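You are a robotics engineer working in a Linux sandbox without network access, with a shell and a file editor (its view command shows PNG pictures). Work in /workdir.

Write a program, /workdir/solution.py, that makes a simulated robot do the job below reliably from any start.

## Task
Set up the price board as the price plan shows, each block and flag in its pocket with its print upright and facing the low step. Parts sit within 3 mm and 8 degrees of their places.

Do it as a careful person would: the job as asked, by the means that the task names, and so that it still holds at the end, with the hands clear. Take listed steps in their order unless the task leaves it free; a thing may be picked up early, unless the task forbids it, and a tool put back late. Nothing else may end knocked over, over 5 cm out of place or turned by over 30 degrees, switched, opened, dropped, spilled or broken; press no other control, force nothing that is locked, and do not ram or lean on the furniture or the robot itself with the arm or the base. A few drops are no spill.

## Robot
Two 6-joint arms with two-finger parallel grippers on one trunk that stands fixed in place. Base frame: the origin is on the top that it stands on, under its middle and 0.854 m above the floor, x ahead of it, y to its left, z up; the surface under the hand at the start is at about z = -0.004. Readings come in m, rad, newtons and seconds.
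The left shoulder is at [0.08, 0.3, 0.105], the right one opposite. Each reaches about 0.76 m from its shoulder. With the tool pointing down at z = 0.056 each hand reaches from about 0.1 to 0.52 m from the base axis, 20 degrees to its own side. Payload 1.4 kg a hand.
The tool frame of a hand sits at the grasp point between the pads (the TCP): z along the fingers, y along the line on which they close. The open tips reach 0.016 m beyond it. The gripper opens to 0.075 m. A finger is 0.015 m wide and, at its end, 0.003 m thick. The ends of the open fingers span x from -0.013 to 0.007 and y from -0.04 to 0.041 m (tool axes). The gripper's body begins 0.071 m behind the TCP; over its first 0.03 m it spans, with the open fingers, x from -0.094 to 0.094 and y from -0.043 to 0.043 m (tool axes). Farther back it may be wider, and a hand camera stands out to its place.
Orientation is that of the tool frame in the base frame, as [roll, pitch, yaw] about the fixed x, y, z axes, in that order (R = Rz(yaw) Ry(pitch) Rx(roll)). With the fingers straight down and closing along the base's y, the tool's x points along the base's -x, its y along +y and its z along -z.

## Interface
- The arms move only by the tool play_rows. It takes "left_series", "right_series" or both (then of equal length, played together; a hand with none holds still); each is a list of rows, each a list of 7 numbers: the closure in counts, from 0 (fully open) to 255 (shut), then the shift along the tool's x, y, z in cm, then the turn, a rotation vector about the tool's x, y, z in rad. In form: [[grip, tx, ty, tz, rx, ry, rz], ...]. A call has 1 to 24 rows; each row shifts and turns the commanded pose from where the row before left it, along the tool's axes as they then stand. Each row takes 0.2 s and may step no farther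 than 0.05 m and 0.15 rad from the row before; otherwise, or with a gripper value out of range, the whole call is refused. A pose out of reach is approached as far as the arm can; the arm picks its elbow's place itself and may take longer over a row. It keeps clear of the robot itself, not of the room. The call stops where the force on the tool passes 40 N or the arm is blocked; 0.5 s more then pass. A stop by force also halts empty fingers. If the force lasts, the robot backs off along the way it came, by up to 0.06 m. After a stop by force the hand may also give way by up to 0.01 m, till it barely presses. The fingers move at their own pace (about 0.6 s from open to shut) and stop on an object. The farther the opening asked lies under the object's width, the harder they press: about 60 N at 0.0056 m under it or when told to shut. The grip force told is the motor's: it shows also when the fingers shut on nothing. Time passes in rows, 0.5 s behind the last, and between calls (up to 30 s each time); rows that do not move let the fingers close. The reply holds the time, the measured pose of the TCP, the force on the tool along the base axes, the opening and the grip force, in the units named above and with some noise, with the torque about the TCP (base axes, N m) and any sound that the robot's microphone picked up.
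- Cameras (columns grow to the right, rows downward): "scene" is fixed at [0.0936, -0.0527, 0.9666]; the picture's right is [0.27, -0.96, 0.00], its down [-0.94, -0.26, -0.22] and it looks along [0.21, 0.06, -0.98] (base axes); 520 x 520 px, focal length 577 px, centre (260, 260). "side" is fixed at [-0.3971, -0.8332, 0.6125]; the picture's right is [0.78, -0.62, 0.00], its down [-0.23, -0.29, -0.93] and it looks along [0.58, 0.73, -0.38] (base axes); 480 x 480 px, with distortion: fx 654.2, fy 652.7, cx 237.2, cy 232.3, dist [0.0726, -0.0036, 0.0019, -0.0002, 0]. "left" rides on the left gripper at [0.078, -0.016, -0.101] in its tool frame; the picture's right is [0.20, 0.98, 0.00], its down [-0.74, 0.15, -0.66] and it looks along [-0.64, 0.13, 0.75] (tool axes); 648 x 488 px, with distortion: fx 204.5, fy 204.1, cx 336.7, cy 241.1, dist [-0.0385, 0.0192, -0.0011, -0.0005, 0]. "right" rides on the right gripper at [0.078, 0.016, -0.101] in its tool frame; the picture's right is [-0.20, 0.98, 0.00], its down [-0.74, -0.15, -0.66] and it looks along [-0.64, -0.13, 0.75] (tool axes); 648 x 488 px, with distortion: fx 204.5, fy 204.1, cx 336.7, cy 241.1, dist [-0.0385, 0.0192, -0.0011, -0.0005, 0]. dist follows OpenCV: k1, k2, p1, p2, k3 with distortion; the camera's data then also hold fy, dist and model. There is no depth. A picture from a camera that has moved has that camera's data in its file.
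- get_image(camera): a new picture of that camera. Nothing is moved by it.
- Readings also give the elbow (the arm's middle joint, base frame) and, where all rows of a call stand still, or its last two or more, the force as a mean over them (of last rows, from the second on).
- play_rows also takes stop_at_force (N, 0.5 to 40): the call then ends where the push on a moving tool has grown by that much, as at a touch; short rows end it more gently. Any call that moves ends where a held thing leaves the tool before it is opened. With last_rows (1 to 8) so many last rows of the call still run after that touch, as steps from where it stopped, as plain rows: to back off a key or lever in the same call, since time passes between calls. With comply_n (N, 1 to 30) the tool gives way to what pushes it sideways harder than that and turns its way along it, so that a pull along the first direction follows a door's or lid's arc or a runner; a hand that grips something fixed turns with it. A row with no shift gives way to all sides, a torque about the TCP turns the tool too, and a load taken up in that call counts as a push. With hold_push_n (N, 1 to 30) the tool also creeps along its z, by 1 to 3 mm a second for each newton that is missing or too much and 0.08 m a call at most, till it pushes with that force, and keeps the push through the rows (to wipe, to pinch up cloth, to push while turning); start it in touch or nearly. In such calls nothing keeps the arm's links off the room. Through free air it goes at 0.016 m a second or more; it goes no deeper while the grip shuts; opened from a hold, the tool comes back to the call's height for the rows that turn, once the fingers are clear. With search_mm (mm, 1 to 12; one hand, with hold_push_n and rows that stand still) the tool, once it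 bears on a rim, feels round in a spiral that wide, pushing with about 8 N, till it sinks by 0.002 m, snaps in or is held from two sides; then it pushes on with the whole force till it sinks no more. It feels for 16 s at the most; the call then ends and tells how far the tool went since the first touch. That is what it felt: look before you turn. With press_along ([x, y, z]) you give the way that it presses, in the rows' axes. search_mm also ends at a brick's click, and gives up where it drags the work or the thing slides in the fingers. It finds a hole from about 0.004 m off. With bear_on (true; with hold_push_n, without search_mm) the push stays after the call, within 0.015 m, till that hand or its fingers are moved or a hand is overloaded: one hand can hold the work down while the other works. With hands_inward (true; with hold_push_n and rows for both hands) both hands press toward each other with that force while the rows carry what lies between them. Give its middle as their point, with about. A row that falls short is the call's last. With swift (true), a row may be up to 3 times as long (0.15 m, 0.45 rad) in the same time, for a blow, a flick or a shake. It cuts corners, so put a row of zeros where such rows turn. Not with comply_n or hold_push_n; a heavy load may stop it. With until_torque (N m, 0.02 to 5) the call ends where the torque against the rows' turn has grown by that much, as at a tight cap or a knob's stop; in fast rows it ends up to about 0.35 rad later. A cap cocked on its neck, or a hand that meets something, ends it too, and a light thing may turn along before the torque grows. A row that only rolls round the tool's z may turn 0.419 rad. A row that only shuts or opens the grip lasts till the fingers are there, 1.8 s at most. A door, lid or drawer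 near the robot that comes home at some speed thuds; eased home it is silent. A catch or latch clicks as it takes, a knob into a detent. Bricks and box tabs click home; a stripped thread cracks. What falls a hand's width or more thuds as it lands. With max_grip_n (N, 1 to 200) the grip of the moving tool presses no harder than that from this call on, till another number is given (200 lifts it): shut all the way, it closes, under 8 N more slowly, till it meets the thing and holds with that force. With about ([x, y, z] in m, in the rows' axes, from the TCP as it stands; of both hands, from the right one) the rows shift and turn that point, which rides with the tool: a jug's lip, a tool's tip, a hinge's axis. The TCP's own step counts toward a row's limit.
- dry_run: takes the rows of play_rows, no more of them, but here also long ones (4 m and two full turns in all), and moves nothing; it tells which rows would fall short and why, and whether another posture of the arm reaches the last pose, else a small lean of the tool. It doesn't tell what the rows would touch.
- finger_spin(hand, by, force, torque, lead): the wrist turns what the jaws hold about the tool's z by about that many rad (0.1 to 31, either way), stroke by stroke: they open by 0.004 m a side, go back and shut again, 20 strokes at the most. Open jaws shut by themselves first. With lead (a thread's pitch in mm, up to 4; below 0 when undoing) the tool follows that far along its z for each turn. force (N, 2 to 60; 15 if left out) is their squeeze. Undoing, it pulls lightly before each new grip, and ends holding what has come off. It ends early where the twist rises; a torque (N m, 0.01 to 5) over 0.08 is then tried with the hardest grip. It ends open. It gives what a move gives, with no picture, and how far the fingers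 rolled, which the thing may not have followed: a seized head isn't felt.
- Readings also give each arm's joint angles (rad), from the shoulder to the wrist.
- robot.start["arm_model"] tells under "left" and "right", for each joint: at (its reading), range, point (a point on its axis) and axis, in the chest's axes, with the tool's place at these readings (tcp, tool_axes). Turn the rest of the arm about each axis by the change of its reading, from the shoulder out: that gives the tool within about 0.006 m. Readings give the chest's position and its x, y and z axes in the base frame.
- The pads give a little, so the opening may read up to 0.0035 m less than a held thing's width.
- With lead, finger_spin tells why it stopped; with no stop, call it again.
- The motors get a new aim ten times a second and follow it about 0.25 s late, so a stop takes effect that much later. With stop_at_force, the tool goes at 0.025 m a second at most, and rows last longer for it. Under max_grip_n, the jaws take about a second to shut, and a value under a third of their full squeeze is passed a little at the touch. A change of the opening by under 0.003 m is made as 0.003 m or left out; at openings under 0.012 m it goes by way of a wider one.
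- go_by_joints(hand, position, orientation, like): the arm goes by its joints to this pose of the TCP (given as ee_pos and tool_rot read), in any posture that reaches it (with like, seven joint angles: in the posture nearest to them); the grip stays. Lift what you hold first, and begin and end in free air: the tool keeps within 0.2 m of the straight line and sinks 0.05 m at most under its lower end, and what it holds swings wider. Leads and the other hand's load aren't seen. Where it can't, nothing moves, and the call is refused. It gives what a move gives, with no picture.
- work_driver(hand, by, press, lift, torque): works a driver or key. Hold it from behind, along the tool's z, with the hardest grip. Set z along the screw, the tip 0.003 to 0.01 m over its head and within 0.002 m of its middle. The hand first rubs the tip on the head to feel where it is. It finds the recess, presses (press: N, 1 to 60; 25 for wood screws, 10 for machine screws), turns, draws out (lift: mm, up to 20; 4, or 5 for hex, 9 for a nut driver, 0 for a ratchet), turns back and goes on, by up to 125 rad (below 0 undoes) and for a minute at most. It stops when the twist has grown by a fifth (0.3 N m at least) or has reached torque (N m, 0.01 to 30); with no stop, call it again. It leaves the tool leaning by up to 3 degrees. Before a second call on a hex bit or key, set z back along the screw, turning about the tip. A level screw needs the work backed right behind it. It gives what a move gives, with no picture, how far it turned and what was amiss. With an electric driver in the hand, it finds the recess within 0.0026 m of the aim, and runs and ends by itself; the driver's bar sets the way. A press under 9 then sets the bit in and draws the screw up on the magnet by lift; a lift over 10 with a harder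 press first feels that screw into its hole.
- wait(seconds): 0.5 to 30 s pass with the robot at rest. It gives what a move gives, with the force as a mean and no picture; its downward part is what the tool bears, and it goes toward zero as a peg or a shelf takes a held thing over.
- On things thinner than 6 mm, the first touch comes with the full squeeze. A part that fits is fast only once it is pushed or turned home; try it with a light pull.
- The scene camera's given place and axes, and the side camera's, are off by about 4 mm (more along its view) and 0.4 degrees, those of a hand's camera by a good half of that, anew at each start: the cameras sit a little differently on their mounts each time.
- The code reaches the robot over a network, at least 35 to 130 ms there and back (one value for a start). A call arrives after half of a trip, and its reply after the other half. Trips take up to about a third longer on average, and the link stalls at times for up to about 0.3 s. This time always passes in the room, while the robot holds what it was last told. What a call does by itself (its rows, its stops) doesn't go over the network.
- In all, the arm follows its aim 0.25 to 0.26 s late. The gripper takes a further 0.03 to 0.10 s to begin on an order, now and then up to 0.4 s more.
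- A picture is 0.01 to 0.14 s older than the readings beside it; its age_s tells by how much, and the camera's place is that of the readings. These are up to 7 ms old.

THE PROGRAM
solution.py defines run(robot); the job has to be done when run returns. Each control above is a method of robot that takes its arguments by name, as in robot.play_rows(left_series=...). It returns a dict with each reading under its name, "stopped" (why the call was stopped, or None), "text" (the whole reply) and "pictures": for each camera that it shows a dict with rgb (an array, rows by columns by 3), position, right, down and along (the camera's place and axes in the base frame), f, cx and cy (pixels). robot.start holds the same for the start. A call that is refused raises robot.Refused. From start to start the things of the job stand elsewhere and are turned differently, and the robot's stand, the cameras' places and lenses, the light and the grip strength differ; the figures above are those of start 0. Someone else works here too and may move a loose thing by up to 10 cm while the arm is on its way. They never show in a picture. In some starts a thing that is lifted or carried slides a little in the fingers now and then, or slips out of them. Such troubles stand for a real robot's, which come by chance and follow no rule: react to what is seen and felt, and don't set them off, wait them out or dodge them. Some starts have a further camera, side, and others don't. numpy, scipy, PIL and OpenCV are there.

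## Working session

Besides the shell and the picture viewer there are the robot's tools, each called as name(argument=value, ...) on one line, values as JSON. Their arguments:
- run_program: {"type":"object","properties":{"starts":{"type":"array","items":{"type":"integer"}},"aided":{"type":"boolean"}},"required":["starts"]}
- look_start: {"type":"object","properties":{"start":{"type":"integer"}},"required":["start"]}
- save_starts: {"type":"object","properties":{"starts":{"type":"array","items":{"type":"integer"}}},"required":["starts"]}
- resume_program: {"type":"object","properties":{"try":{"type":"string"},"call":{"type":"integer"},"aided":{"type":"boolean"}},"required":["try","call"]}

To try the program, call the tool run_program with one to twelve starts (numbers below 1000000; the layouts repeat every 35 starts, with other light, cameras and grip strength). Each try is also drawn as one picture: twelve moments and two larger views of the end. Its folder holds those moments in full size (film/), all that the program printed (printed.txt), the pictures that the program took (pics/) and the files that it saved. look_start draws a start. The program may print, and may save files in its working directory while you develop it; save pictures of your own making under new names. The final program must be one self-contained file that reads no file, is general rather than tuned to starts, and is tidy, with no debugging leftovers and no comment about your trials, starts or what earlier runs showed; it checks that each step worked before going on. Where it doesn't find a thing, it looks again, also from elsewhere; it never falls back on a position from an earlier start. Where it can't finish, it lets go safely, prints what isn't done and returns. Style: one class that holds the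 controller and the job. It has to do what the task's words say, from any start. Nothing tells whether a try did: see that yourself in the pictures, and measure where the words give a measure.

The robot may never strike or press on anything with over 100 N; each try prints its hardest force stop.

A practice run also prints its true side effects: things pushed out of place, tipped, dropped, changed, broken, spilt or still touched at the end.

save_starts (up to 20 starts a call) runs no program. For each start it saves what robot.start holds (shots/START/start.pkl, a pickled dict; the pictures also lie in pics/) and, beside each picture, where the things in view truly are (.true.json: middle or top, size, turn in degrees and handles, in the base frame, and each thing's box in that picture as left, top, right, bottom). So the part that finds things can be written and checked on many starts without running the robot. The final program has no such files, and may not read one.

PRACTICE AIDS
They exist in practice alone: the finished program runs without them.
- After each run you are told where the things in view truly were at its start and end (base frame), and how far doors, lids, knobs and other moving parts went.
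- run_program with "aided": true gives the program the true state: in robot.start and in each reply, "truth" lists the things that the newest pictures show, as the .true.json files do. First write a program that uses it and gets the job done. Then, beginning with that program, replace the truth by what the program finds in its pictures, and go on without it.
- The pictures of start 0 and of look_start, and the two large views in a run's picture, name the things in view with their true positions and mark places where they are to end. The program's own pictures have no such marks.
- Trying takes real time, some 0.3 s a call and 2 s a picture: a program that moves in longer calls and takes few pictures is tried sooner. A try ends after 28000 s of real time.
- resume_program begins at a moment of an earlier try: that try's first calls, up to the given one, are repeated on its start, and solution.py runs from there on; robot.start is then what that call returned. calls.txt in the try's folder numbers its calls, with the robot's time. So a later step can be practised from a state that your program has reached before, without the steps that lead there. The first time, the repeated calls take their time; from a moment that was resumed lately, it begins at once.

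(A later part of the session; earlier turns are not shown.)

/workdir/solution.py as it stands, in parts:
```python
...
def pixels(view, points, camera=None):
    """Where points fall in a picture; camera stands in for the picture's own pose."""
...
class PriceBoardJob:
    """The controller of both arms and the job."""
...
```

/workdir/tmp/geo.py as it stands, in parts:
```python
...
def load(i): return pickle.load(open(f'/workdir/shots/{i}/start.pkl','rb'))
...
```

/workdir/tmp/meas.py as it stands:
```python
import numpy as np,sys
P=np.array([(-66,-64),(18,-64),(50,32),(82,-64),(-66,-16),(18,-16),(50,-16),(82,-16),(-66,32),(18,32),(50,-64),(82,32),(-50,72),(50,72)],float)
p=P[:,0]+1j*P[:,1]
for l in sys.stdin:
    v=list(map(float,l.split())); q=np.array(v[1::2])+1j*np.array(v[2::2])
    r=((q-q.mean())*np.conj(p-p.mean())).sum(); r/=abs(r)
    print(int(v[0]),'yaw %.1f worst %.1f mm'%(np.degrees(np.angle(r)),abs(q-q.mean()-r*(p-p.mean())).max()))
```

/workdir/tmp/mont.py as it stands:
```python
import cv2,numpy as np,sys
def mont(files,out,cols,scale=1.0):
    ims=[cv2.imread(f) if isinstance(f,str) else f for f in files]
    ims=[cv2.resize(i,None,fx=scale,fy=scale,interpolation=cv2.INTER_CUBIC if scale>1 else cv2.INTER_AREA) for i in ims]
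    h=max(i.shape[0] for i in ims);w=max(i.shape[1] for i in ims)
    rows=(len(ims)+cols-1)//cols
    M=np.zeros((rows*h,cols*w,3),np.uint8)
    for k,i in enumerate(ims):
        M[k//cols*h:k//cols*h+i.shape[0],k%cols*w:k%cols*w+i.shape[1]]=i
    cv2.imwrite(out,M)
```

run_program(starts=[65,66,67,69,1003,20417,77781,130052,284619,451236,700010,918273])

```text
start 65: the program ran to its end; ended at 597 s after 443 calls; force stops 0; side effects: none; picture: runs/016_start65/film.png
truly, at the start (base frame, m): strudel name block middle [0.456, -0.107, 0.023], turned -102.0 degrees; number block middle [0.325, 0.086, 0.023], turned -102.0 degrees; number block middle [0.383, 0.073, 0.023], turned -102.0 degrees; number block middle [0.51, 0.102, 0.023], turned -102.0 degrees; rolls name block middle [0.435, -0.2, 0.023], turned -102.0 degrees; number block middle [0.28, 0.153, 0.023], turned -102.0 degrees; number block middle [0.337, 0.14, 0.023], turned -102.0 degrees; number block middle [0.452, 0.115, 0.023], turned -102.0 degrees; bagels name block middle [0.476, -0.014, 0.023], turned -102.0 degrees; number block middle [0.44, 0.06, 0.023], turned -102.0 degrees; number block middle [0.268, 0.098, 0.023], turned -102.0 degrees; number block middle [0.395, 0.128, 0.023], turned -102.0 degrees; sale flag middle [0.382, -0.291, 0.029], turned -102.0 degrees; new flag middle [0.441, -0.303, 0.029], turned -102.0 degrees; shop scale tare button middle [0.447, 0.264, 0.064], slid to -0.0 (shut 0.0, open 0.002); price board middle [0.273, -0.174, 0.031], turned -102.0 degrees
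truly, at the end (base frame, m): strudel name block middle [0.225, -0.095, 0.033], turned -103.0 degrees; number block middle [0.206, -0.178, 0.033], turned -102.0 degrees; number block middle [0.294, -0.23, 0.049], turned -103.0 degrees; number block middle [0.193, -0.241, 0.033], turned -103.0 degrees; rolls name block middle [0.272, -0.106, 0.041], turned -103.0 degrees; number block middle [0.253, -0.189, 0.041], turned -102.0 degrees; number block middle [0.247, -0.22, 0.041], turned -102.0 degrees; number block middle [0.239, -0.251, 0.041], turned -103.0 degrees; bagels name block middle [0.318, -0.117, 0.049], turned -103.0 degrees; number block middle [0.301, -0.198, 0.049], turned -102.0 degrees; number block middle [0.2, -0.21, 0.033], turned -102.0 degrees; number block middle [0.286, -0.262, 0.049], turned -103.0 degrees; sale flag middle [0.354, -0.14, 0.059], turned -103.0 degrees; new flag middle [0.333, -0.238, 0.059], turned -103.0 degrees; rusk pouch middle [0.266, -0.388, 0.01], turned -104.0 degrees; rusk pouch middle [0.241, -0.5, 0.011], turned -99.0 degrees
truly, parts that move: shop scale tare button slides from 0 (shut) to 2 (open) mm: -0 at the start, -0 to -0 on the way, -0 at the end

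start 66: the program ran to its end; ended at 626 s after 449 calls; force stops 0; side effects: none; picture: runs/016_start66/film.png
truly, at the start (base frame, m): strudel name block middle [0.455, 0.084, 0.021], turned -76.0 degrees; number block middle [0.253, 0.198, 0.021], turned -76.0 degrees; number block middle [0.31, 0.213, 0.021], turned -76.0 degrees; number block middle [0.411, 0.295, 0.021], turned -76.0 degrees; rolls name block middle [0.478, -0.009, 0.021], turned -76.0 degrees; number block middle [0.182, 0.239, 0.021], turned -76.0 degrees; number block middle [0.239, 0.253, 0.021], turned -76.0 degrees; number block middle [0.354, 0.281, 0.021], turned -76.0 degrees; bagels name block middle [0.432, 0.176, 0.021], turned -76.0 degrees; number block middle [0.367, 0.227, 0.021], turned -76.0 degrees; number block middle [0.195, 0.184, 0.021], turned -76.0 degrees; number block middle [0.296, 0.267, 0.021], turned -76.0 degrees; sale flag middle [0.471, -0.113, 0.027], turned -76.0 degrees; new flag middle [0.529, -0.099, 0.027], turned -76.0 degrees; rusk pouch middle [0.409, -0.252, 0.008], turned -78.0 degrees; rusk pouch middle [0.437, -0.363, 0.008], turned -73.0 degrees
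truly, at the end (base frame, m): strudel name block middle [0.243, -0.009, 0.031], turned -76.0 degrees; number block middle [0.263, -0.091, 0.031], turned -76.0 degrees; number block middle [0.365, -0.099, 0.047], turned -76.0 degrees; number block middle [0.279, -0.153, 0.031], turned -76.0 degrees; rolls name block middle [0.289, 0.003, 0.039], turned -76.0 degrees; number block middle [0.309, -0.079, 0.039], turned -76.0 degrees; number block middle [0.317, -0.11, 0.039], turned -77.0 degrees; number block middle [0.326, -0.142, 0.039], turned -76.0 degrees; bagels name block middle [0.336, 0.014, 0.047], turned -76.0 degrees; number block middle [0.356, -0.068, 0.047], turned -76.0 degrees; number block middle [0.272, -0.122, 0.031], turned -76.0 degrees; number block middle [0.371, -0.129, 0.047], turned -77.0 degrees; sale flag middle [0.38, 0.008, 0.057], turned -76.0 degrees; new flag middle [0.403, -0.088, 0.057], turned -76.0 degrees; shop scale tare button middle [0.282, 0.412, 0.061], slid to -0.0 (shut 0.0, open 0.002); shop scale middle [0.407, 0.505, 0.207], turned -76.0 degrees
truly, parts that move: shop scale tare button slides from 0 (shut) to 2 (open) mm: -0 at the start, -0 to -0 on the way, -0 at the end

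start 67: the program ran to its end; ended at 643 s after 460 calls; force stops 0; side effects: none; picture: runs/016_start67/film.png
truly, at the start (base frame, m): strudel name block middle [0.464, -0.07, 0.023], turned -95.0 degrees; number block middle [0.309, 0.103, 0.023], turned -95.0 degrees; number block middle [0.367, 0.099, 0.023], turned -95.0 degrees; number block middle [0.49, 0.145, 0.023], turned -95.0 degrees; rolls name block middle [0.457, -0.164, 0.023], turned -95.0 degrees; number block middle [0.254, 0.164, 0.023], turned -95.0 degrees; number block middle [0.313, 0.159, 0.023], turned -95.0 degrees; number block middle [0.431, 0.15, 0.023], turned -95.0 degrees; bagels name block middle [0.472, 0.025, 0.023], turned -95.0 degrees; number block middle [0.426, 0.094, 0.023], turned -95.0 degrees; number block middle [0.25, 0.108, 0.023], turned -95.0 degrees; number block middle [0.372, 0.155, 0.023], turned -95.0 degrees; sale flag middle [0.417, -0.261, 0.029], turned -95.0 degrees; new flag middle [0.477, -0.266, 0.029], turned -95.0 degrees; shop scale tare button middle [0.405, 0.296, 0.064], slid to -0.0 (shut 0.0, open 0.002); rusk pouch middle [0.315, -0.374, 0.01], turned -97.0 degrees
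truly, at the end (base frame, m): strudel name block middle [0.234, -0.09, 0.033], turned -95.0 degrees; number block middle [0.228, -0.173, 0.033], turned -94.0 degrees; number block middle [0.321, -0.214, 0.049], turned -94.0 degrees; number block middle [0.222, -0.237, 0.033], turned -94.0 degrees; rolls name block middle [0.281, -0.094, 0.041], turned -95.0 degrees; number block middle [0.275, -0.177, 0.041], turned -95.0 degrees; number block middle [0.273, -0.209, 0.041], turned -95.0 degrees; number block middle [0.271, -0.242, 0.041], turned -95.0 degrees; bagels name block middle [0.33, -0.098, 0.049], turned -94.0 degrees; number block middle [0.323, -0.182, 0.049], turned -95.0 degrees; number block middle [0.226, -0.206, 0.033], turned -95.0 degrees; number block middle [0.319, -0.246, 0.049], turned -95.0 degrees; sale flag middle [0.368, -0.117, 0.059], turned -95.0 degrees; new flag middle [0.36, -0.217, 0.059], turned -95.0 degrees; rusk pouch middle [0.315, -0.374, 0.01], turned -97.0 degrees; rusk pouch middle [0.306, -0.488, 0.011], turned -92.0 degrees
truly, parts that move: shop scale tare button slides from 0 (shut) to 2 (open) mm: -0 at the start, -0 to -0 on the way, -0 at the end

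start 69: the program ran to its end; ended at 652 s after 466 calls; force stops 0; side effects: none; picture: runs/016_start69/film.png
truly, at the start (base frame, m): strudel name block middle [0.467, 0.026, 0.016], turned -83.0 degrees; number block middle [0.28, 0.164, 0.016], turned -83.0 degrees; number block middle [0.339, 0.171, 0.016], turned -83.0 degrees; number block middle [0.449, 0.241, 0.016], turned -83.0 degrees; rolls name block middle [0.479, -0.069, 0.016], turned -83.0 degrees; number block middle [0.215, 0.213, 0.016], turned -83.0 degrees; number block middle [0.274, 0.22, 0.016], turned -83.0 degrees; number block middle [0.391, 0.234, 0.016], turned -83.0 degrees; bagels name block middle [0.456, 0.12, 0.016], turned -83.0 degrees; number block middle [0.398, 0.178, 0.016], turned -83.0 degrees; number block middle [0.222, 0.157, 0.016], turned -83.0 degrees; number block middle [0.332, 0.227, 0.016], turned -83.0 degrees; sale flag middle [0.459, -0.172, 0.022], turned -83.0 degrees; new flag middle [0.518, -0.165, 0.022], turned -83.0 degrees; shop scale tare button middle [0.336, 0.372, 0.057], slid to -0.0 (shut 0.0, open 0.002); rusk pouch middle [0.381, -0.302, 0.003], turned -85.0 degrees
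truly, at the end (base frame, m): strudel name block middle [0.246, -0.04, 0.026], turned -83.0 degrees; number block middle [0.256, -0.123, 0.026], turned -83.0 degrees; number block middle [0.355, -0.145, 0.042], turned -83.0 degrees; number block middle [0.264, -0.188, 0.026], turned -83.0 degrees; rolls name block middle [0.293, -0.035, 0.034], turned -83.0 degrees; number block middle [0.303, -0.118, 0.034], turned -83.0 degrees; number block middle [0.308, -0.15, 0.034], turned -83.0 degrees; number block middle [0.311, -0.182, 0.034], turned -84.0 degrees; bagels name block middle [0.341, -0.028, 0.042], turned -83.0 degrees; number block middle [0.351, -0.113, 0.042], turned -84.0 degrees; number block middle [0.26, -0.156, 0.026], turned -83.0 degrees; number block middle [0.36, -0.176, 0.042], turned -83.0 degrees; sale flag middle [0.383, -0.041, 0.052], turned -83.0 degrees; new flag middle [0.395, -0.139, 0.052], turned -83.0 degrees; shop scale tare button middle [0.336, 0.372, 0.057], slid to -0.0 (shut 0.0, open 0.002); rusk pouch middle [0.395, -0.416, 0.004], turned -80.0 degrees
truly, parts that move: shop scale tare button slides from 0 (shut) to 2 (open) mm: -0 at the start, -0 to -0 on the way, -0 at the end

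start 1003: the program ran to its end; ended at 570 s after 410 calls; force stops 0; side effects: none; picture: runs/016_start1003/film.png
truly, at the start (base frame, m): strudel name block middle [0.443, 0.037, 0.017], turned -84.0 degrees; number block middle [0.259, 0.179, 0.017], turned -84.0 degrees; number block middle [0.317, 0.185, 0.017], turned -84.0 degrees; number block middle [0.429, 0.253, 0.017], turned -84.0 degrees; rolls name block middle [0.452, -0.057, 0.017], turned -84.0 degrees; number block middle [0.194, 0.229, 0.017], turned -84.0 degrees; number block middle [0.253, 0.235, 0.017], turned -84.0 degrees; number block middle [0.37, 0.247, 0.017], turned -84.0 degrees; bagels name block middle [0.433, 0.132, 0.017], turned -84.0 degrees; number block middle [0.376, 0.191, 0.017], turned -84.0 degrees; number block middle [0.2, 0.173, 0.017], turned -84.0 degrees; number block middle [0.312, 0.241, 0.017], turned -84.0 degrees; sale flag middle [0.431, -0.16, 0.023], turned -84.0 degrees; new flag middle [0.49, -0.154, 0.023], turned -84.0 degrees; shop scale tare button middle [0.318, 0.386, 0.057], slid to -0.0 (shut 0.0, open 0.002); rusk pouch middle [0.35, -0.289, 0.004], turned -86.0 degrees
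truly, at the end (base frame, m): strudel name block middle [0.22, -0.025, 0.027], turned -84.0 degrees; number block middle [0.229, -0.109, 0.027], turned -84.0 degrees; number block middle [0.327, -0.13, 0.043], turned -84.0 degrees; number block middle [0.235, -0.172, 0.027], turned -84.0 degrees; rolls name block middle [0.268, -0.02, 0.035], turned -84.0 degrees; number block middle [0.275, -0.104, 0.035], turned -84.0 degrees; number block middle [0.279, -0.135, 0.035], turned -84.0 degrees; number block middle [0.282, -0.167, 0.035], turned -84.0 degrees; bagels name block middle [0.315, -0.014, 0.043], turned -84.0 degrees; number block middle [0.323, -0.099, 0.043], turned -84.0 degrees; number block middle [0.232, -0.139, 0.027], turned -84.0 degrees; number block middle [0.331, -0.162, 0.043], turned -85.0 degrees; sale flag middle [0.357, -0.027, 0.053], turned -84.0 degrees; new flag middle [0.368, -0.127, 0.053], turned -85.0 degrees; shop scale tare button middle [0.318, 0.386, 0.057], slid to -0.0 (shut 0.0, open 0.002); rusk pouch middle [0.362, -0.403, 0.004], turned -81.0 degrees
truly, parts that move: shop scale tare button slides from 0 (shut) to 2 (open) mm: -0 at the start, -0 to -0 on the way, -0 at the end

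start 20417: the program ran to its end; ended at 643 s after 454 calls; force stops 0; side effects: none; picture: runs/016_start20417/film.png
truly, at the start (base frame, m): strudel name block middle [0.442, 0.054, 0.021], turned -81.0 degrees; number block middle [0.252, 0.187, 0.021], turned -81.0 degrees; number block middle [0.31, 0.196, 0.021], turned -81.0 degrees; number block middle [0.418, 0.269, 0.021], turned -81.0 degrees; rolls name block middle [0.456, -0.04, 0.021], turned -81.0 degrees; number block middle [0.185, 0.234, 0.021], turned -81.0 degrees; number block middle [0.243, 0.243, 0.021], turned -81.0 degrees; number block middle [0.36, 0.26, 0.021], turned -81.0 degrees; bagels name block middle [0.428, 0.148, 0.021], turned -81.0 degrees; number block middle [0.368, 0.205, 0.021], turned -81.0 degrees; number block middle [0.193, 0.179, 0.021], turned -81.0 degrees; number block middle [0.302, 0.251, 0.021], turned -81.0 degrees; sale flag middle [0.44, -0.143, 0.027], turned -81.0 degrees; new flag middle [0.499, -0.135, 0.027], turned -81.0 degrees; rusk pouch middle [0.365, -0.276, 0.008], turned -83.0 degrees; rusk pouch middle [0.382, -0.389, 0.009], turned -78.0 degrees
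truly, at the end (base frame, m): strudel name block middle [0.222, -0.018, 0.031], turned -81.0 degrees; number block middle [0.235, -0.101, 0.031], turned -81.0 degrees; number block middle [0.336, -0.119, 0.047], turned -81.0 degrees; number block middle [0.244, -0.165, 0.031], turned -81.0 degrees; rolls name block middle [0.27, -0.011, 0.039], turned -82.0 degrees; number block middle [0.282, -0.094, 0.039], turned -82.0 degrees; number block middle [0.287, -0.126, 0.039], turned -81.0 degrees; number block middle [0.291, -0.157, 0.039], turned -81.0 degrees; bagels name block middle [0.318, -0.003, 0.047], turned -81.0 degrees; number block middle [0.33, -0.087, 0.047], turned -78.0 degrees; number block middle [0.24, -0.132, 0.031], turned -81.0 degrees; number block middle [0.34, -0.151, 0.047], turned -81.0 degrees; sale flag middle [0.36, -0.014, 0.057], turned -82.0 degrees; new flag middle [0.374, -0.112, 0.057], turned -81.0 degrees; shop scale tare button middle [0.301, 0.397, 0.061], slid to -0.0 (shut 0.0, open 0.002); rusk pouch middle [0.382, -0.389, 0.009], turned -78.0 degrees
truly, parts that move: shop scale tare button slides from 0 (shut) to 2 (open) mm: -0 at the start, -0 to -0 on the way, -0 at the end

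start 77781: the program ran to its end; ended at 689 s after 467 calls; force stops 0; side effects: none; picture: runs/016_start77781/film.png
truly, at the start (base frame, m): strudel name block middle [0.479, -0.076, 0.023], turned -99.0 degrees; number block middle [0.335, 0.107, 0.023], turned -99.0 degrees; number block middle [0.394, 0.098, 0.023], turned -99.0 degrees; number block middle [0.519, 0.136, 0.023], turned -99.0 degrees; rolls name block middle [0.465, -0.17, 0.023], turned -99.0 degrees; number block middle [0.285, 0.171, 0.023], turned -99.0 degrees; number block middle [0.344, 0.162, 0.023], turned -99.0 degrees; number block middle [0.46, 0.145, 0.023], turned -99.0 degrees; bagels name block middle [0.493, 0.018, 0.023], turned -99.0 degrees; number block middle [0.452, 0.089, 0.023], turned -99.0 degrees; number block middle [0.277, 0.116, 0.023], turned -99.0 degrees; number block middle [0.402, 0.154, 0.023], turned -99.0 degrees; sale flag middle [0.418, -0.264, 0.029], turned -99.0 degrees; new flag middle [0.478, -0.273, 0.029], turned -99.0 degrees; shop scale tare button middle [0.445, 0.293, 0.063], slid to -0.0 (shut 0.0, open 0.002); rusk pouch middle [0.308, -0.37, 0.01], turned -101.0 degrees
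truly, at the end (base frame, m): strudel name block middle [0.248, -0.082, 0.033], turned -99.0 degrees; number block middle [0.235, -0.164, 0.033], turned -99.0 degrees; number block middle [0.325, -0.21, 0.049], turned -98.0 degrees; number block middle [0.225, -0.227, 0.033], turned -98.0 degrees; rolls name block middle [0.295, -0.088, 0.041], turned -99.0 degrees; number block middle [0.282, -0.172, 0.041], turned -98.0 degrees; number block middle [0.277, -0.204, 0.041], turned -98.0 degrees; number block middle [0.273, -0.235, 0.041], turned -99.0 degrees; bagels name block middle [0.342, -0.096, 0.049], turned -98.0 degrees; number block middle [0.33, -0.179, 0.049], turned -99.0 degrees; number block middle [0.23, -0.196, 0.033], turned -98.0 degrees; number block middle [0.32, -0.242, 0.049], turned -98.0 degrees; sale flag middle [0.38, -0.117, 0.059], turned -98.0 degrees; new flag middle [0.364, -0.216, 0.059], turned -98.0 degrees; rusk pouch middle [0.308, -0.37, 0.01], turned -101.0 degrees; rusk pouch middle [0.291, -0.483, 0.01], turned -96.0 degrees
truly, parts that move: shop scale tare button slides from 0 (shut) to 2 (open) mm: -0 at the start, -0 to -0 on the way, -0 at the end

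start 130052: the program ran to its end; ended at 596 s after 447 calls; force stops 0; side effects: none; picture: runs/016_start130052/film.png
truly, at the start (base frame, m): strudel name block middle [0.453, -0.129, 0.021], turned -102.0 degrees; number block middle [0.321, 0.063, 0.021], turned -102.0 degrees; number block middle [0.379, 0.051, 0.021], turned -102.0 degrees; number block middle [0.506, 0.081, 0.021], turned -102.0 degrees; rolls name block middle [0.433, -0.222, 0.021], turned -102.0 degrees; number block middle [0.275, 0.13, 0.021], turned -102.0 degrees; number block middle [0.333, 0.118, 0.021], turned -102.0 degrees; number block middle [0.448, 0.093, 0.021], turned -102.0 degrees; bagels name block middle [0.473, -0.036, 0.021], turned -102.0 degrees; number block middle [0.436, 0.038, 0.021], turned -102.0 degrees; number block middle [0.263, 0.076, 0.021], turned -102.0 degrees; number block middle [0.39, 0.106, 0.021], turned -102.0 degrees; sale flag middle [0.38, -0.313, 0.027], turned -102.0 degrees; new flag middle [0.439, -0.325, 0.027], turned -102.0 degrees; shop scale tare button middle [0.442, 0.242, 0.061], slid to -0.0 (shut 0.0, open 0.002); price board middle [0.27, -0.197, 0.029], turned -102.0 degrees
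truly, at the end (base frame, m): strudel name block middle [0.222, -0.119, 0.031], turned -102.0 degrees; number block middle [0.205, -0.201, 0.031], turned -102.0 degrees; number block middle [0.29, -0.252, 0.047], turned -102.0 degrees; number block middle [0.19, -0.264, 0.031], turned -102.0 degrees; rolls name block middle [0.269, -0.128, 0.039], turned -102.0 degrees; number block middle [0.25, -0.21, 0.039], turned -102.0 degrees; number block middle [0.245, -0.243, 0.039], turned -102.0 degrees; number block middle [0.237, -0.275, 0.039], turned -102.0 degrees; bagels name block middle [0.316, -0.139, 0.047], turned -102.0 degrees; number block middle [0.298, -0.221, 0.047], turned -102.0 degrees; number block middle [0.197, -0.233, 0.031], turned -102.0 degrees; number block middle [0.285, -0.285, 0.047], turned -103.0 degrees; sale flag middle [0.351, -0.164, 0.057], turned -102.0 degrees; new flag middle [0.331, -0.262, 0.057], turned -102.0 degrees; rusk pouch middle [0.264, -0.411, 0.008], turned -104.0 degrees; rusk pouch middle [0.24, -0.523, 0.008], turned -99.0 degrees
truly, parts that move: shop scale tare button slides from 0 (shut) to 2 (open) mm: -0 at the start, -0 to -0 on the way, -0 at the end

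start 284619: the program ran to its end; ended at 651 s after 474 calls; force stops 0; side effects: none; picture: runs/016_start284619/film.png
truly, at the start (base frame, m): strudel name block middle [0.467, 0.026, 0.014], turned -83.0 degrees; number block middle [0.28, 0.164, 0.014], turned -83.0 degrees; number block middle [0.339, 0.171, 0.014], turned -83.0 degrees; number block middle [0.449, 0.241, 0.014], turned -83.0 degrees; rolls name block middle [0.479, -0.069, 0.014], turned -83.0 degrees; number block middle [0.215, 0.213, 0.014], turned -83.0 degrees; number block middle [0.274, 0.22, 0.014], turned -83.0 degrees; number block middle [0.391, 0.234, 0.014], turned -83.0 degrees; bagels name block middle [0.456, 0.12, 0.014], turned -83.0 degrees; number block middle [0.398, 0.178, 0.014], turned -83.0 degrees; number block middle [0.222, 0.157, 0.014], turned -83.0 degrees; number block middle [0.332, 0.227, 0.014], turned -83.0 degrees; sale flag middle [0.459, -0.172, 0.02], turned -83.0 degrees; new flag middle [0.518, -0.165, 0.02], turned -83.0 degrees; shop scale tare button middle [0.336, 0.372, 0.054], slid to -0.0 (shut 0.0, open 0.002); rusk pouch middle [0.381, -0.302, 0.001], turned -85.0 degrees
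truly, at the end (base frame, m): strudel name block middle [0.246, -0.04, 0.024], turned -83.0 degrees; number block middle [0.255, -0.123, 0.024], turned -83.0 degrees; number block middle [0.355, -0.145, 0.04], turned -83.0 degrees; number block middle [0.264, -0.187, 0.024], turned -83.0 degrees; rolls name block middle [0.293, -0.035, 0.032], turned -83.0 degrees; number block middle [0.304, -0.117, 0.032], turned -83.0 degrees; number block middle [0.307, -0.15, 0.032], turned -83.0 degrees; number block middle [0.312, -0.182, 0.032], turned -83.0 degrees; bagels name block middle [0.341, -0.028, 0.04], turned -83.0 degrees; number block middle [0.35, -0.113, 0.04], turned -83.0 degrees; number block middle [0.259, -0.156, 0.024], turned -83.0 degrees; number block middle [0.359, -0.176, 0.04], turned -83.0 degrees; sale flag middle [0.383, -0.039, 0.05], turned -83.0 degrees; new flag middle [0.395, -0.14, 0.05], turned -84.0 degrees; shop scale tare button middle [0.336, 0.372, 0.054], slid to -0.0 (shut 0.0, open 0.002); rusk pouch middle [0.395, -0.416, 0.002], turned -80.0 degrees
truly, parts that move: shop scale tare button slides from 0 (shut) to 2 (open) mm: -0 at the start, -0 to -0 on the way, -0 at the end

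start 451236: the program ran to its end; ended at 612 s after 439 calls; force stops 0; side effects: none; picture: runs/016_start451236/film.png
truly, at the start (base frame, m): strudel name block middle [0.452, -0.107, 0.017], turned -102.0 degrees; number block middle [0.32, 0.085, 0.017], turned -102.0 degrees; number block middle [0.377, 0.072, 0.017], turned -102.0 degrees; number block middle [0.504, 0.102, 0.017], turned -102.0 degrees; rolls name block middle [0.432, -0.2, 0.017], turned -102.0 degrees; number block middle [0.274, 0.152, 0.017], turned -102.0 degrees; number block middle [0.331, 0.139, 0.017], turned -102.0 degrees; number block middle [0.447, 0.115, 0.017], turned -102.0 degrees; bagels name block middle [0.471, -0.014, 0.017], turned -102.0 degrees; number block middle [0.435, 0.06, 0.017], turned -102.0 degrees; number block middle [0.262, 0.097, 0.017], turned -102.0 degrees; number block middle [0.389, 0.127, 0.017], turned -102.0 degrees; sale flag middle [0.38, -0.291, 0.023], turned -102.0 degrees; new flag middle [0.438, -0.304, 0.023], turned -102.0 degrees; shop scale tare button middle [0.44, 0.263, 0.057], slid to -0.0 (shut 0.0, open 0.002); price board middle [0.269, -0.176, 0.025], turned -102.0 degrees
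truly, at the end (base frame, m): strudel name block middle [0.221, -0.097, 0.027], turned -102.0 degrees; number block middle [0.204, -0.18, 0.027], turned -102.0 degrees; number block middle [0.29, -0.232, 0.043], turned -102.0 degrees; number block middle [0.19, -0.243, 0.027], turned -102.0 degrees; rolls name block middle [0.268, -0.109, 0.035], turned -102.0 degrees; number block middle [0.251, -0.189, 0.035], turned -102.0 degrees; number block middle [0.243, -0.221, 0.035], turned -102.0 degrees; number block middle [0.237, -0.252, 0.035], turned -102.0 degrees; bagels name block middle [0.314, -0.118, 0.043], turned -103.0 degrees; number block middle [0.297, -0.2, 0.043], turned -102.0 degrees; number block middle [0.197, -0.211, 0.027], turned -102.0 degrees; number block middle [0.284, -0.262, 0.043], turned -102.0 degrees; sale flag middle [0.351, -0.142, 0.053], turned -102.0 degrees; new flag middle [0.33, -0.24, 0.053], turned -102.0 degrees; rusk pouch middle [0.264, -0.389, 0.004], turned -104.0 degrees; rusk pouch middle [0.24, -0.501, 0.004], turned -99.0 degrees
truly, parts that move: shop scale tare button slides from 0 (shut) to 2 (open) mm: -0 at the start, -0 to -0 on the way, -0 at the end

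start 700010: the program ran to its end; ended at 664 s after 464 calls; force stops 0; side effects: none; picture: runs/016_start700010/film.png
truly, at the start (base frame, m): strudel name block middle [0.465, 0.067, 0.018], turned -78.0 degrees; number block middle [0.268, 0.19, 0.018], turned -78.0 degrees; number block middle [0.325, 0.202, 0.018], turned -78.0 degrees; number block middle [0.43, 0.281, 0.018], turned -78.0 degrees; rolls name block middle [0.484, -0.026, 0.018], turned -78.0 degrees; number block middle [0.199, 0.233, 0.018], turned -78.0 degrees; number block middle [0.256, 0.245, 0.018], turned -78.0 degrees; number block middle [0.372, 0.269, 0.018], turned -78.0 degrees; bagels name block middle [0.446, 0.16, 0.018], turned -78.0 degrees; number block middle [0.383, 0.214, 0.018], turned -78.0 degrees; number block middle [0.21, 0.178, 0.018], turned -78.0 degrees; number block middle [0.314, 0.257, 0.018], turned -78.0 degrees; sale flag middle [0.473, -0.13, 0.024], turned -78.0 degrees; new flag middle [0.532, -0.118, 0.024], turned -78.0 degrees; rusk pouch middle [0.406, -0.267, 0.004], turned -80.0 degrees; rusk pouch middle [0.429, -0.379, 0.005], turned -75.0 degrees
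truly, at the end (base frame, m): strudel name block middle [0.25, -0.016, 0.028], turned -79.0 degrees; number block middle [0.267, -0.098, 0.028], turned -78.0 degrees; number block middle [0.367, -0.112, 0.044], turned -78.0 degrees; number block middle [0.28, -0.162, 0.028], turned -78.0 degrees; rolls name block middle [0.297, -0.008, 0.036], turned -79.0 degrees; number block middle [0.313, -0.089, 0.036], turned -79.0 degrees; number block middle [0.319, -0.12, 0.036], turned -78.0 degrees; number block middle [0.327, -0.152, 0.036], turned -79.0 degrees; bagels name block middle [0.344, 0.003, 0.044], turned -78.0 degrees; number block middle [0.36, -0.08, 0.044], turned -78.0 degrees; number block middle [0.274, -0.13, 0.028], turned -78.0 degrees; number block middle [0.373, -0.143, 0.044], turned -79.0 degrees; sale flag middle [0.386, -0.006, 0.054], turned -78.0 degrees; new flag middle [0.407, -0.102, 0.054], turned -78.0 degrees; shop scale tare button middle [0.306, 0.402, 0.058], slid to -0.0 (shut 0.0, open 0.002); rusk pouch middle [0.429, -0.379, 0.005], turned -75.0 degrees
truly, parts that move: shop scale tare button slides from 0 (shut) to 2 (open) mm: -0 at the start, -0 to -0 on the way, -0 at the end

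start 918273: the program ran to its end; ended at 697 s after 482 calls; force stops 0; side effects: none; picture: runs/016_start918273/film.png
truly, at the start (base frame, m): strudel name block middle [0.464, 0.005, 0.016], turned -85.0 degrees; number block middle [0.283, 0.152, 0.016], turned -85.0 degrees; number block middle [0.342, 0.156, 0.016], turned -85.0 degrees; number block middle [0.455, 0.221, 0.016], turned -85.0 degrees; rolls name block middle [0.472, -0.089, 0.016], turned -85.0 degrees; number block middle [0.22, 0.203, 0.016], turned -85.0 degrees; number block middle [0.279, 0.207, 0.016], turned -85.0 degrees; number block middle [0.396, 0.217, 0.016], turned -85.0 degrees; bagels name block middle [0.457, 0.1, 0.016], turned -85.0 degrees; number block middle [0.401, 0.161, 0.016], turned -85.0 degrees; number block middle [0.224, 0.147, 0.016], turned -85.0 degrees; number block middle [0.337, 0.212, 0.016], turned -85.0 degrees; sale flag middle [0.448, -0.192, 0.022], turned -85.0 degrees; new flag middle [0.507, -0.187, 0.022], turned -85.0 degrees; shop scale tare button middle [0.347, 0.357, 0.057], slid to -0.0 (shut 0.0, open 0.002); rusk pouch middle [0.364, -0.319, 0.003], turned -87.0 degrees
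truly, at the end (base frame, m): strudel name block middle [0.24, -0.051, 0.026], turned -85.0 degrees; number block middle [0.246, -0.135, 0.026], turned -86.0 degrees; number block middle [0.345, -0.159, 0.042], turned -86.0 degrees; number block middle [0.251, -0.2, 0.026], turned -85.0 degrees; rolls name block middle [0.288, -0.048, 0.034], turned -86.0 degrees; number block middle [0.294, -0.131, 0.034], turned -85.0 degrees; number block middle [0.297, -0.164, 0.034], turned -85.0 degrees; number block middle [0.299, -0.196, 0.034], turned -85.0 degrees; bagels name block middle [0.336, -0.044, 0.042], turned -85.0 degrees; number block middle [0.341, -0.127, 0.042], turned -85.0 degrees; number block middle [0.249, -0.168, 0.026], turned -85.0 degrees; number block middle [0.348, -0.192, 0.042], turned -85.0 degrees; sale flag middle [0.377, -0.056, 0.052], turned -86.0 degrees; new flag middle [0.385, -0.157, 0.052], turned -85.0 degrees; shop scale tare button middle [0.347, 0.357, 0.057], slid to -0.0 (shut 0.0, open 0.002); rusk pouch middle [0.373, -0.433, 0.004], turned -82.0 degrees
truly, parts that move: shop scale tare button slides from 0 (shut) to 2 (open) mm: -0 at the start, -0 to -0 on the way, -0 at the end
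```

```bash
cd /workdir && python3 tmp/meas.py <<'E'
65 225 -95 206 -178 294 -230 193 -241 272 -106 253 -189 247 -220 239 -251 318 -117 301 -198 200 -210 286 -262 354 -140 333 -238
66 243 -9 263 -91 365 -99 279 -153 289 3 309 -79 317 -110 326 -142 336 14 356 -68 272 -122 371 -129 380 8 403 -88
67 234 -90 228 -173 321 -214 222 -237 281 -94 275 -177 273 -209 271 -242 330 -98 323 -182 226 -206 319 -246 368 -117 360 -217
69 246 -40 256 -123 355 -145 264 -188 293 -35 303 -118 308 -150 311 -182 341 -28 351 -113 260 -156 360 -176 383 -41 395 -139
1003 220 -25 229 -109 327 -130 235 -172 268 -20 275 -104 279 -135 282 -167 315 -14 323 -99 232 -139 331 -162 357 -27 368 -127
20417 222 -18 235 -101 336 -119 244 -165 270 -11 282 -94 287 -126 291 -157 318 -3 330 -87 240 -132 340 -151 360 -14 374 -112
77781 248 -82 235 -164 325 -210 225 -227 295 -88 282 -172 277 -204 273 -235 342 -96 330 -179 230 -196 320 -242 380 -117 364 -216
130052 222 -119 205 -201 290 -252 190 -264 269 -128 250 -210 245 -243 237 -275 316 -139 298 -221 197 -233 285 -285 351 -164 331 -262
284619 246 -40 255 -123 355 -145 264 -187 293 -35 304 -117 307 -150 312 -182 341 -28 350 -113 259 -156 359 -176 383 -39 395 -140
451236 221 -97 204 -180 290 -232 190 -243 268 -109 251 -189 243 -221 237 -252 314 -118 297 -200 197 -211 284 -262 351 -142 330 -240
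700010 250 -16 267 -98 367 -112 280 -162 297 -8 313 -89 319 -120 327 -152 344 3 360 -80 274 -130 373 -143 386 -6 407 -102
918273 240 -51 246 -135 345 -159 251 -200 288 -48 294 -131 297 -164 299 -196 336 -44 341 -127 249 -168 348 -192 377 -56 385 -157
E
cat runs/016_*/printed.txt | wc -c; for d in runs/01[56]_*; do echo -n "${d##*start}:$(( $(grep -c dry_run $d/calls.txt) / 2 )) "; done; echo; cat runs/016_start65/pics/$(ls runs/016_start65/pics | grep right.json | head -1) | head -c 700
cat > tmp/ends.py <<'E'
import sys,glob,cv2,numpy as np
ims=[]
for d in sorted(glob.glob(f'/workdir/runs/{sys.argv[1]}_*')):
    im=cv2.imread(sorted(glob.glob(d+'/film/*.png'))[-1])
    h=cv2.cvtColor(im,cv2.COLOR_BGR2HSV); g=np.uint8((abs(h[...,0].astype(int)-70)<18)&(h[...,1]>50))
    c=max(cv2.findContours(cv2.medianBlur(g,5),0,1)[0],key=cv2.contourArea)
    m=cv2.fillConvexPoly(np.zeros_like(g),cv2.boxPoints(cv2.minAreaRect(c)).astype(np.int32),1)&(1-g)
    c=max(cv2.findContours(cv2.erode(m,np.ones((15,15))),0,1)[0],key=cv2.contourArea); x,y=c.reshape(-1,2).mean(0)
    im=cv2.resize(cv2.getRectSubPix(im,(200,200),(x,y)),(300,300),interpolation=cv2.INTER_CUBIC)
    ims.append(cv2.putText(im,d.split('start')[-1],(4,292),0,.6,(0,0,255),2))
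while len(ims)%6: ims.append(ims[0]*0)
cv2.imwrite('/workdir/tmp/m0.png',np.vstack([np.hstack(ims[i:i+6]) for i in range(0,len(ims),6)]))
E
python3 tmp/ends.py '01[56]'
```

```text
65 yaw -102.3 worst 1.2 mm
66 yaw -76.0 worst 1.3 mm
67 yaw -94.5 worst 1.1 mm
69 yaw -83.1 worst 1.1 mm
1003 yaw -84.2 worst 1.3 mm
20417 yaw -81.6 worst 1.4 mm
77781 yaw -98.7 worst 1.0 mm
130052 yaw -102.2 worst 1.7 mm
284619 yaw -83.1 worst 1.3 mm
451236 yaw -102.1 worst 1.2 mm
700010 yaw -78.5 worst 1.3 mm
918273 yaw -85.5 worst 1.4 mm
0
48:23 49:20 50:22 52:22 53:21 55:19 56:23 58:21 61:23 62:19 63:20 64:20 1003:18 130052:22 20417:20 284619:24 451236:20 65:20 66:21 67:23 69:24 700010:21 77781:22 918273:20 
{"position": [0.3234, -0.2811, 0.2214], "right": [0.2034, 0.9791, -0.002], "down": [0.7577, -0.1561, 0.6336], "along": [0.6202, -0.1303, -0.7736], "f": 204.5, "cx": 336.7, "cy": 241.1, "fy": 204.1, "dist": [-0.0385, 0.0192, -0.0011, -0.0005, 0], "model": "radial", "age_s": 0.037}
```

View /workdir/tmp/m0.png

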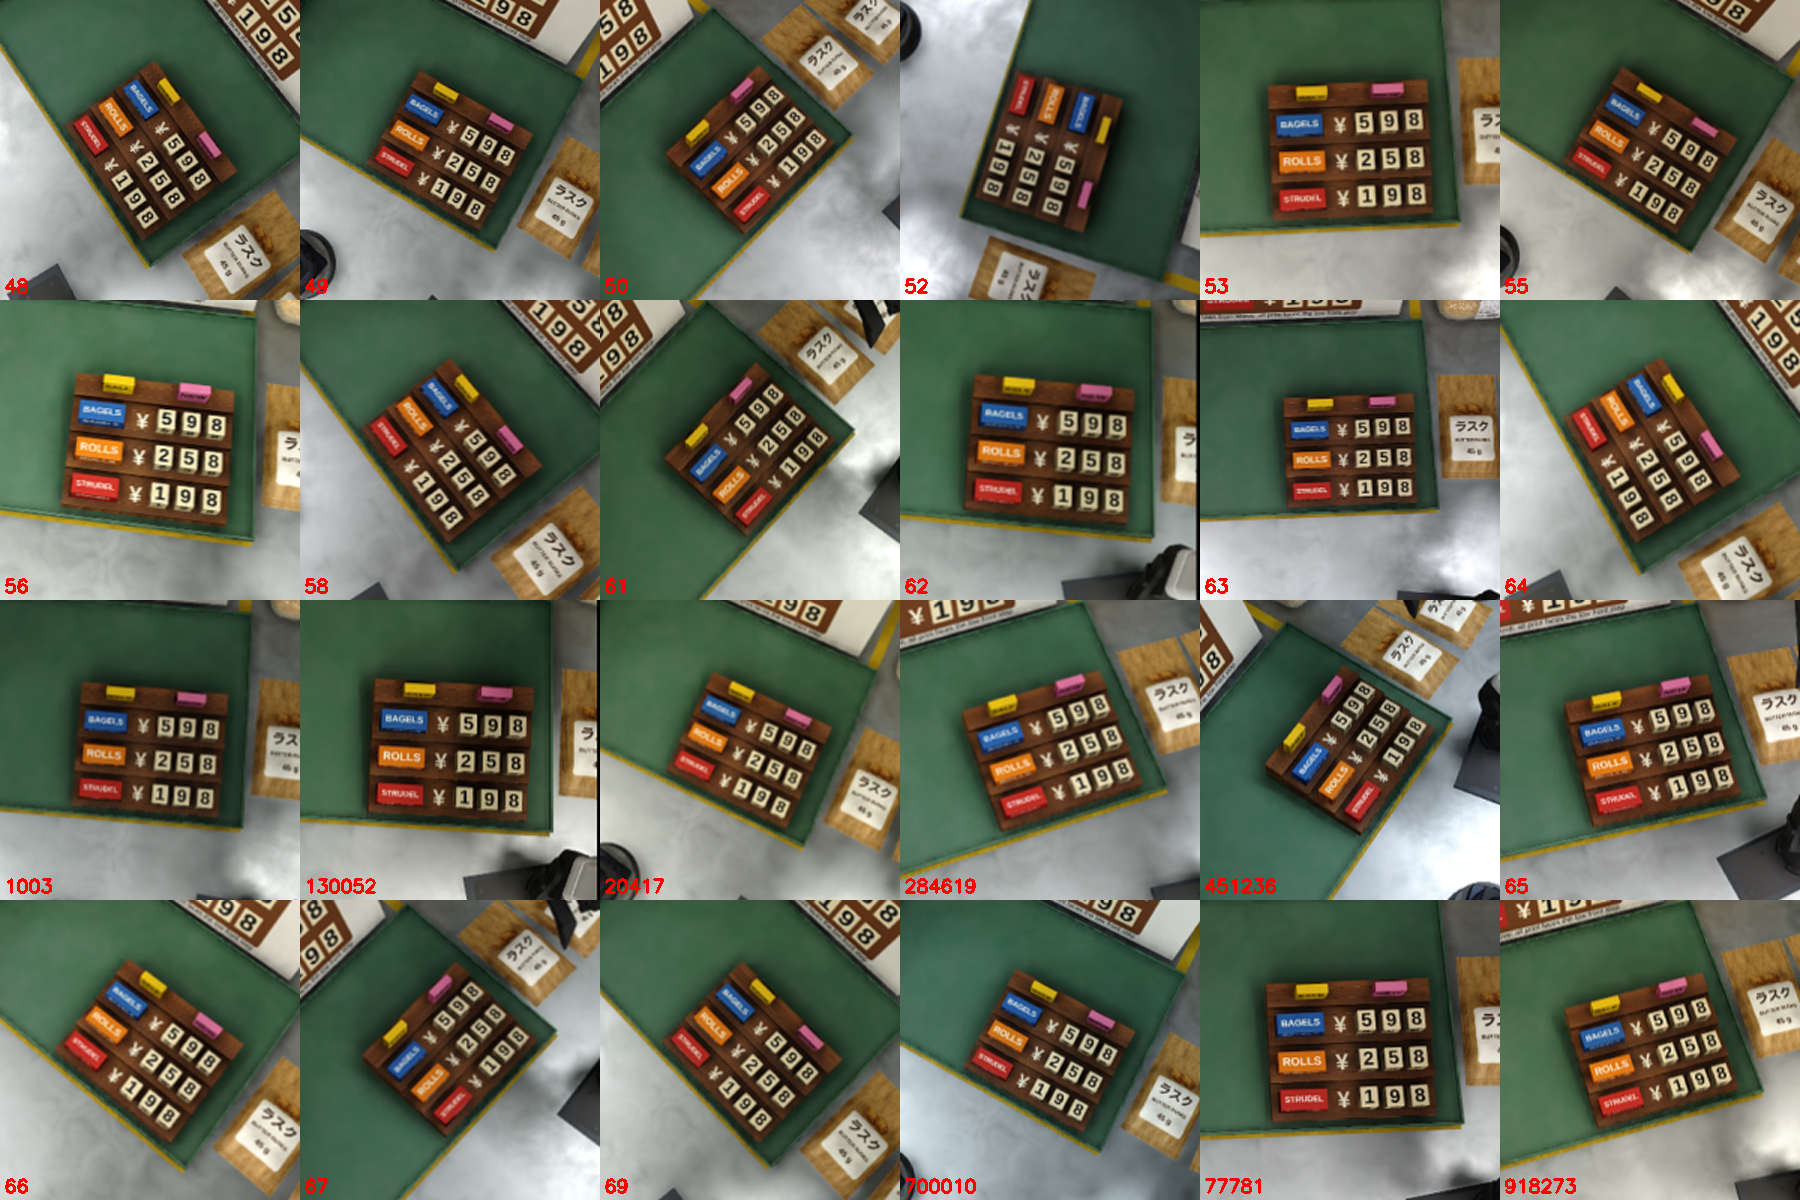

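```bash
cd /workdir && cat > tmp/shut.py <<'E'
from lib import *
st=geo.load(0); J=PriceBoardJob(Record(start=st))
pts=np.array([(x,y,z) for x,z in ((7,-5),(7,-15),(7,-25),(7,-35),(7,5)) for y in np.arange(-5,5.1,1)],float)
px={h.name:pixels(h.view,pts,h.mount).round().astype(int) for h in J.hands}
R=[]
for d in sorted(glob.glob('/workdir/runs/01[56]_*')):
    for f in glob.glob(d+'/pics/*t.png'):
        im=cv2.imread(f); p=px[f[:-4].split('_')[-1]]
        R.append((np.percentile(im[p[:,1],p[:,0]].max(1),90),f))
    print(d.split('start')[-1],len(glob.glob(d+'/pics/*scene.png')),end='; ')
R.sort(); print(len(R),[round(r) for r,_ in R[:24]])
ims=[cv2.putText(cv2.imread(f)[110:350,220:460].copy(),f.split('start')[-1].replace('/pics/',':')[:-4],(2,14),0,.5,(0,255,255),1) for _,f in R[:18]]
cv2.imwrite('m0.png',np.vstack([np.hstack(ims[i:i+6]) for i in range(0,18,6)]))
E
cd tmp && python3 shut.py; cd ..; cmp solution.py runs/016_start65/solution.py && cmp solution.py runs/015_start48/solution.py && echo same; grep -n -E "DEV|note\(|pickle|open\(|truth|print\(" solution.py
```

```text
48 2; 49 2; 50 2; 52 3; 53 3; 55 2; 56 2; 58 2; 61 2; 62 2; 63 2; 64 2; 1003 2; 130052 2; 20417 2; 284619 2; 451236 2; 65 2; 66 2; 67 2; 69 2; 700010 2; 77781 3; 918273 2; 2404 [47, 47, 51, 52, 52, 53, 54, 54, 55, 55, 55, 55, 56, 56, 56, 56, 56, 57, 57, 57, 58, 58, 58, 58]
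same
788:    def read_print(self, view, part):
908:                self.read_print(view, part)
980:                    self.read_print(view, part)
1532:            print(f"The robot refused a call: {refusal}")
1543:            print("Not done: the board or the plan could not be found.")
1545:            print(f"Not done: the {pocket.kind} pocket at {pocket.x} mm on step {pocket.step + 1}.")
```

View /workdir/tmp/m0.png

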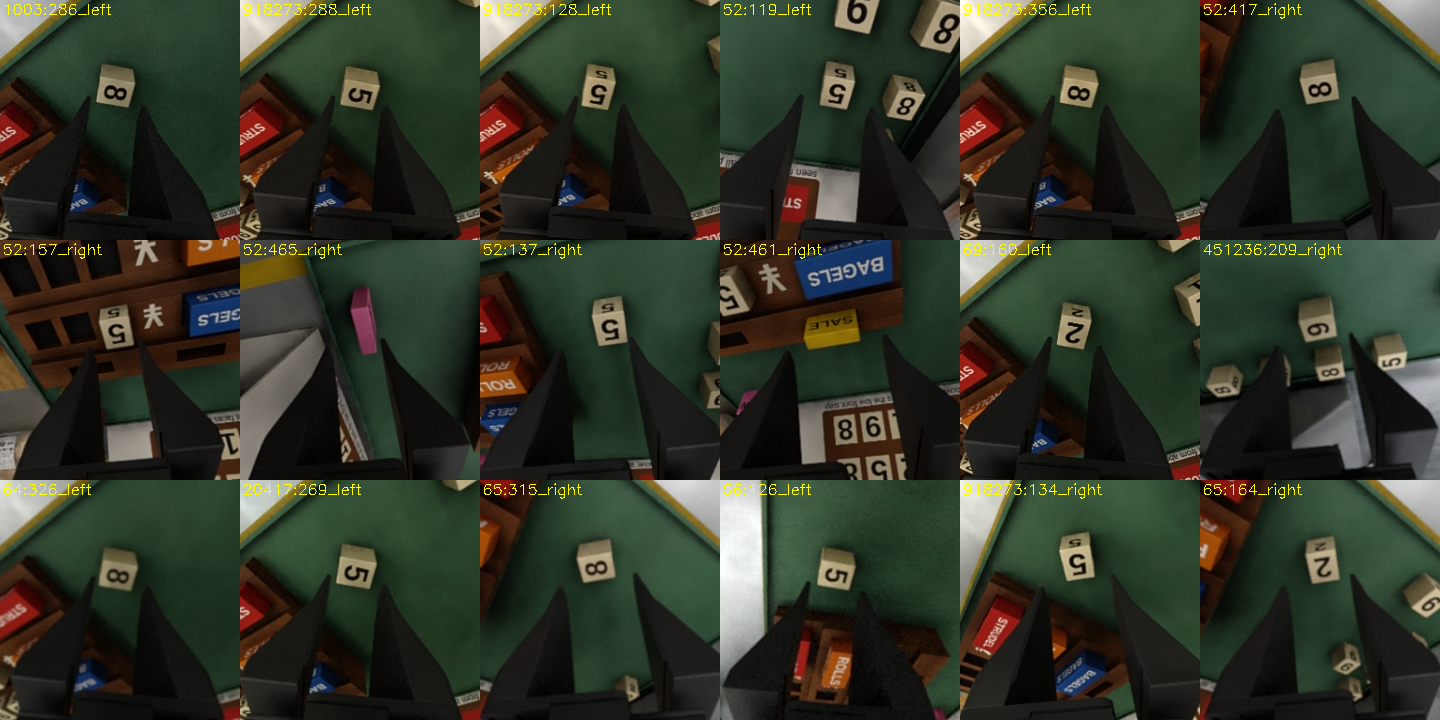

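```bash
cd /workdir && python3 - <<'E'
import glob,cv2,numpy as np
rows=[]
for r in ('015_start52','015_start53','016_start77781'):
    fs=sorted(glob.glob(f'runs/{r}/pics/*.png')); sc=[f for f in fs if 'scene' in f]; k=fs.index(sc[-1])
    use=[sc[1],fs[k-2],fs[k-1],sc[-1]]; print(use)
    rows.append(np.hstack([cv2.putText(cv2.resize(cv2.imread(f),(400,400)) if 'scene' in f else cv2.imread(f)[:400,130:530].copy(),f.split('/')[-1],(4,20),0,.6,(0,255,255),2) for f in use]))
cv2.imwrite('tmp/m0.png',np.vstack(rows))
E
```

```text
['runs/015_start52/pics/006_scene.png', 'runs/015_start52/pics/018_right.png', 'runs/015_start52/pics/020_right.png', 'runs/015_start52/pics/024_scene.png']
['runs/015_start53/pics/006_scene.png', 'runs/015_start53/pics/018_right.png', 'runs/015_start53/pics/020_right.png', 'runs/015_start53/pics/024_scene.png']
['runs/016_start77781/pics/006_scene.png', 'runs/016_start77781/pics/019_right.png', 'runs/016_start77781/pics/021_right.png', 'runs/016_start77781/pics/024_scene.png']
```

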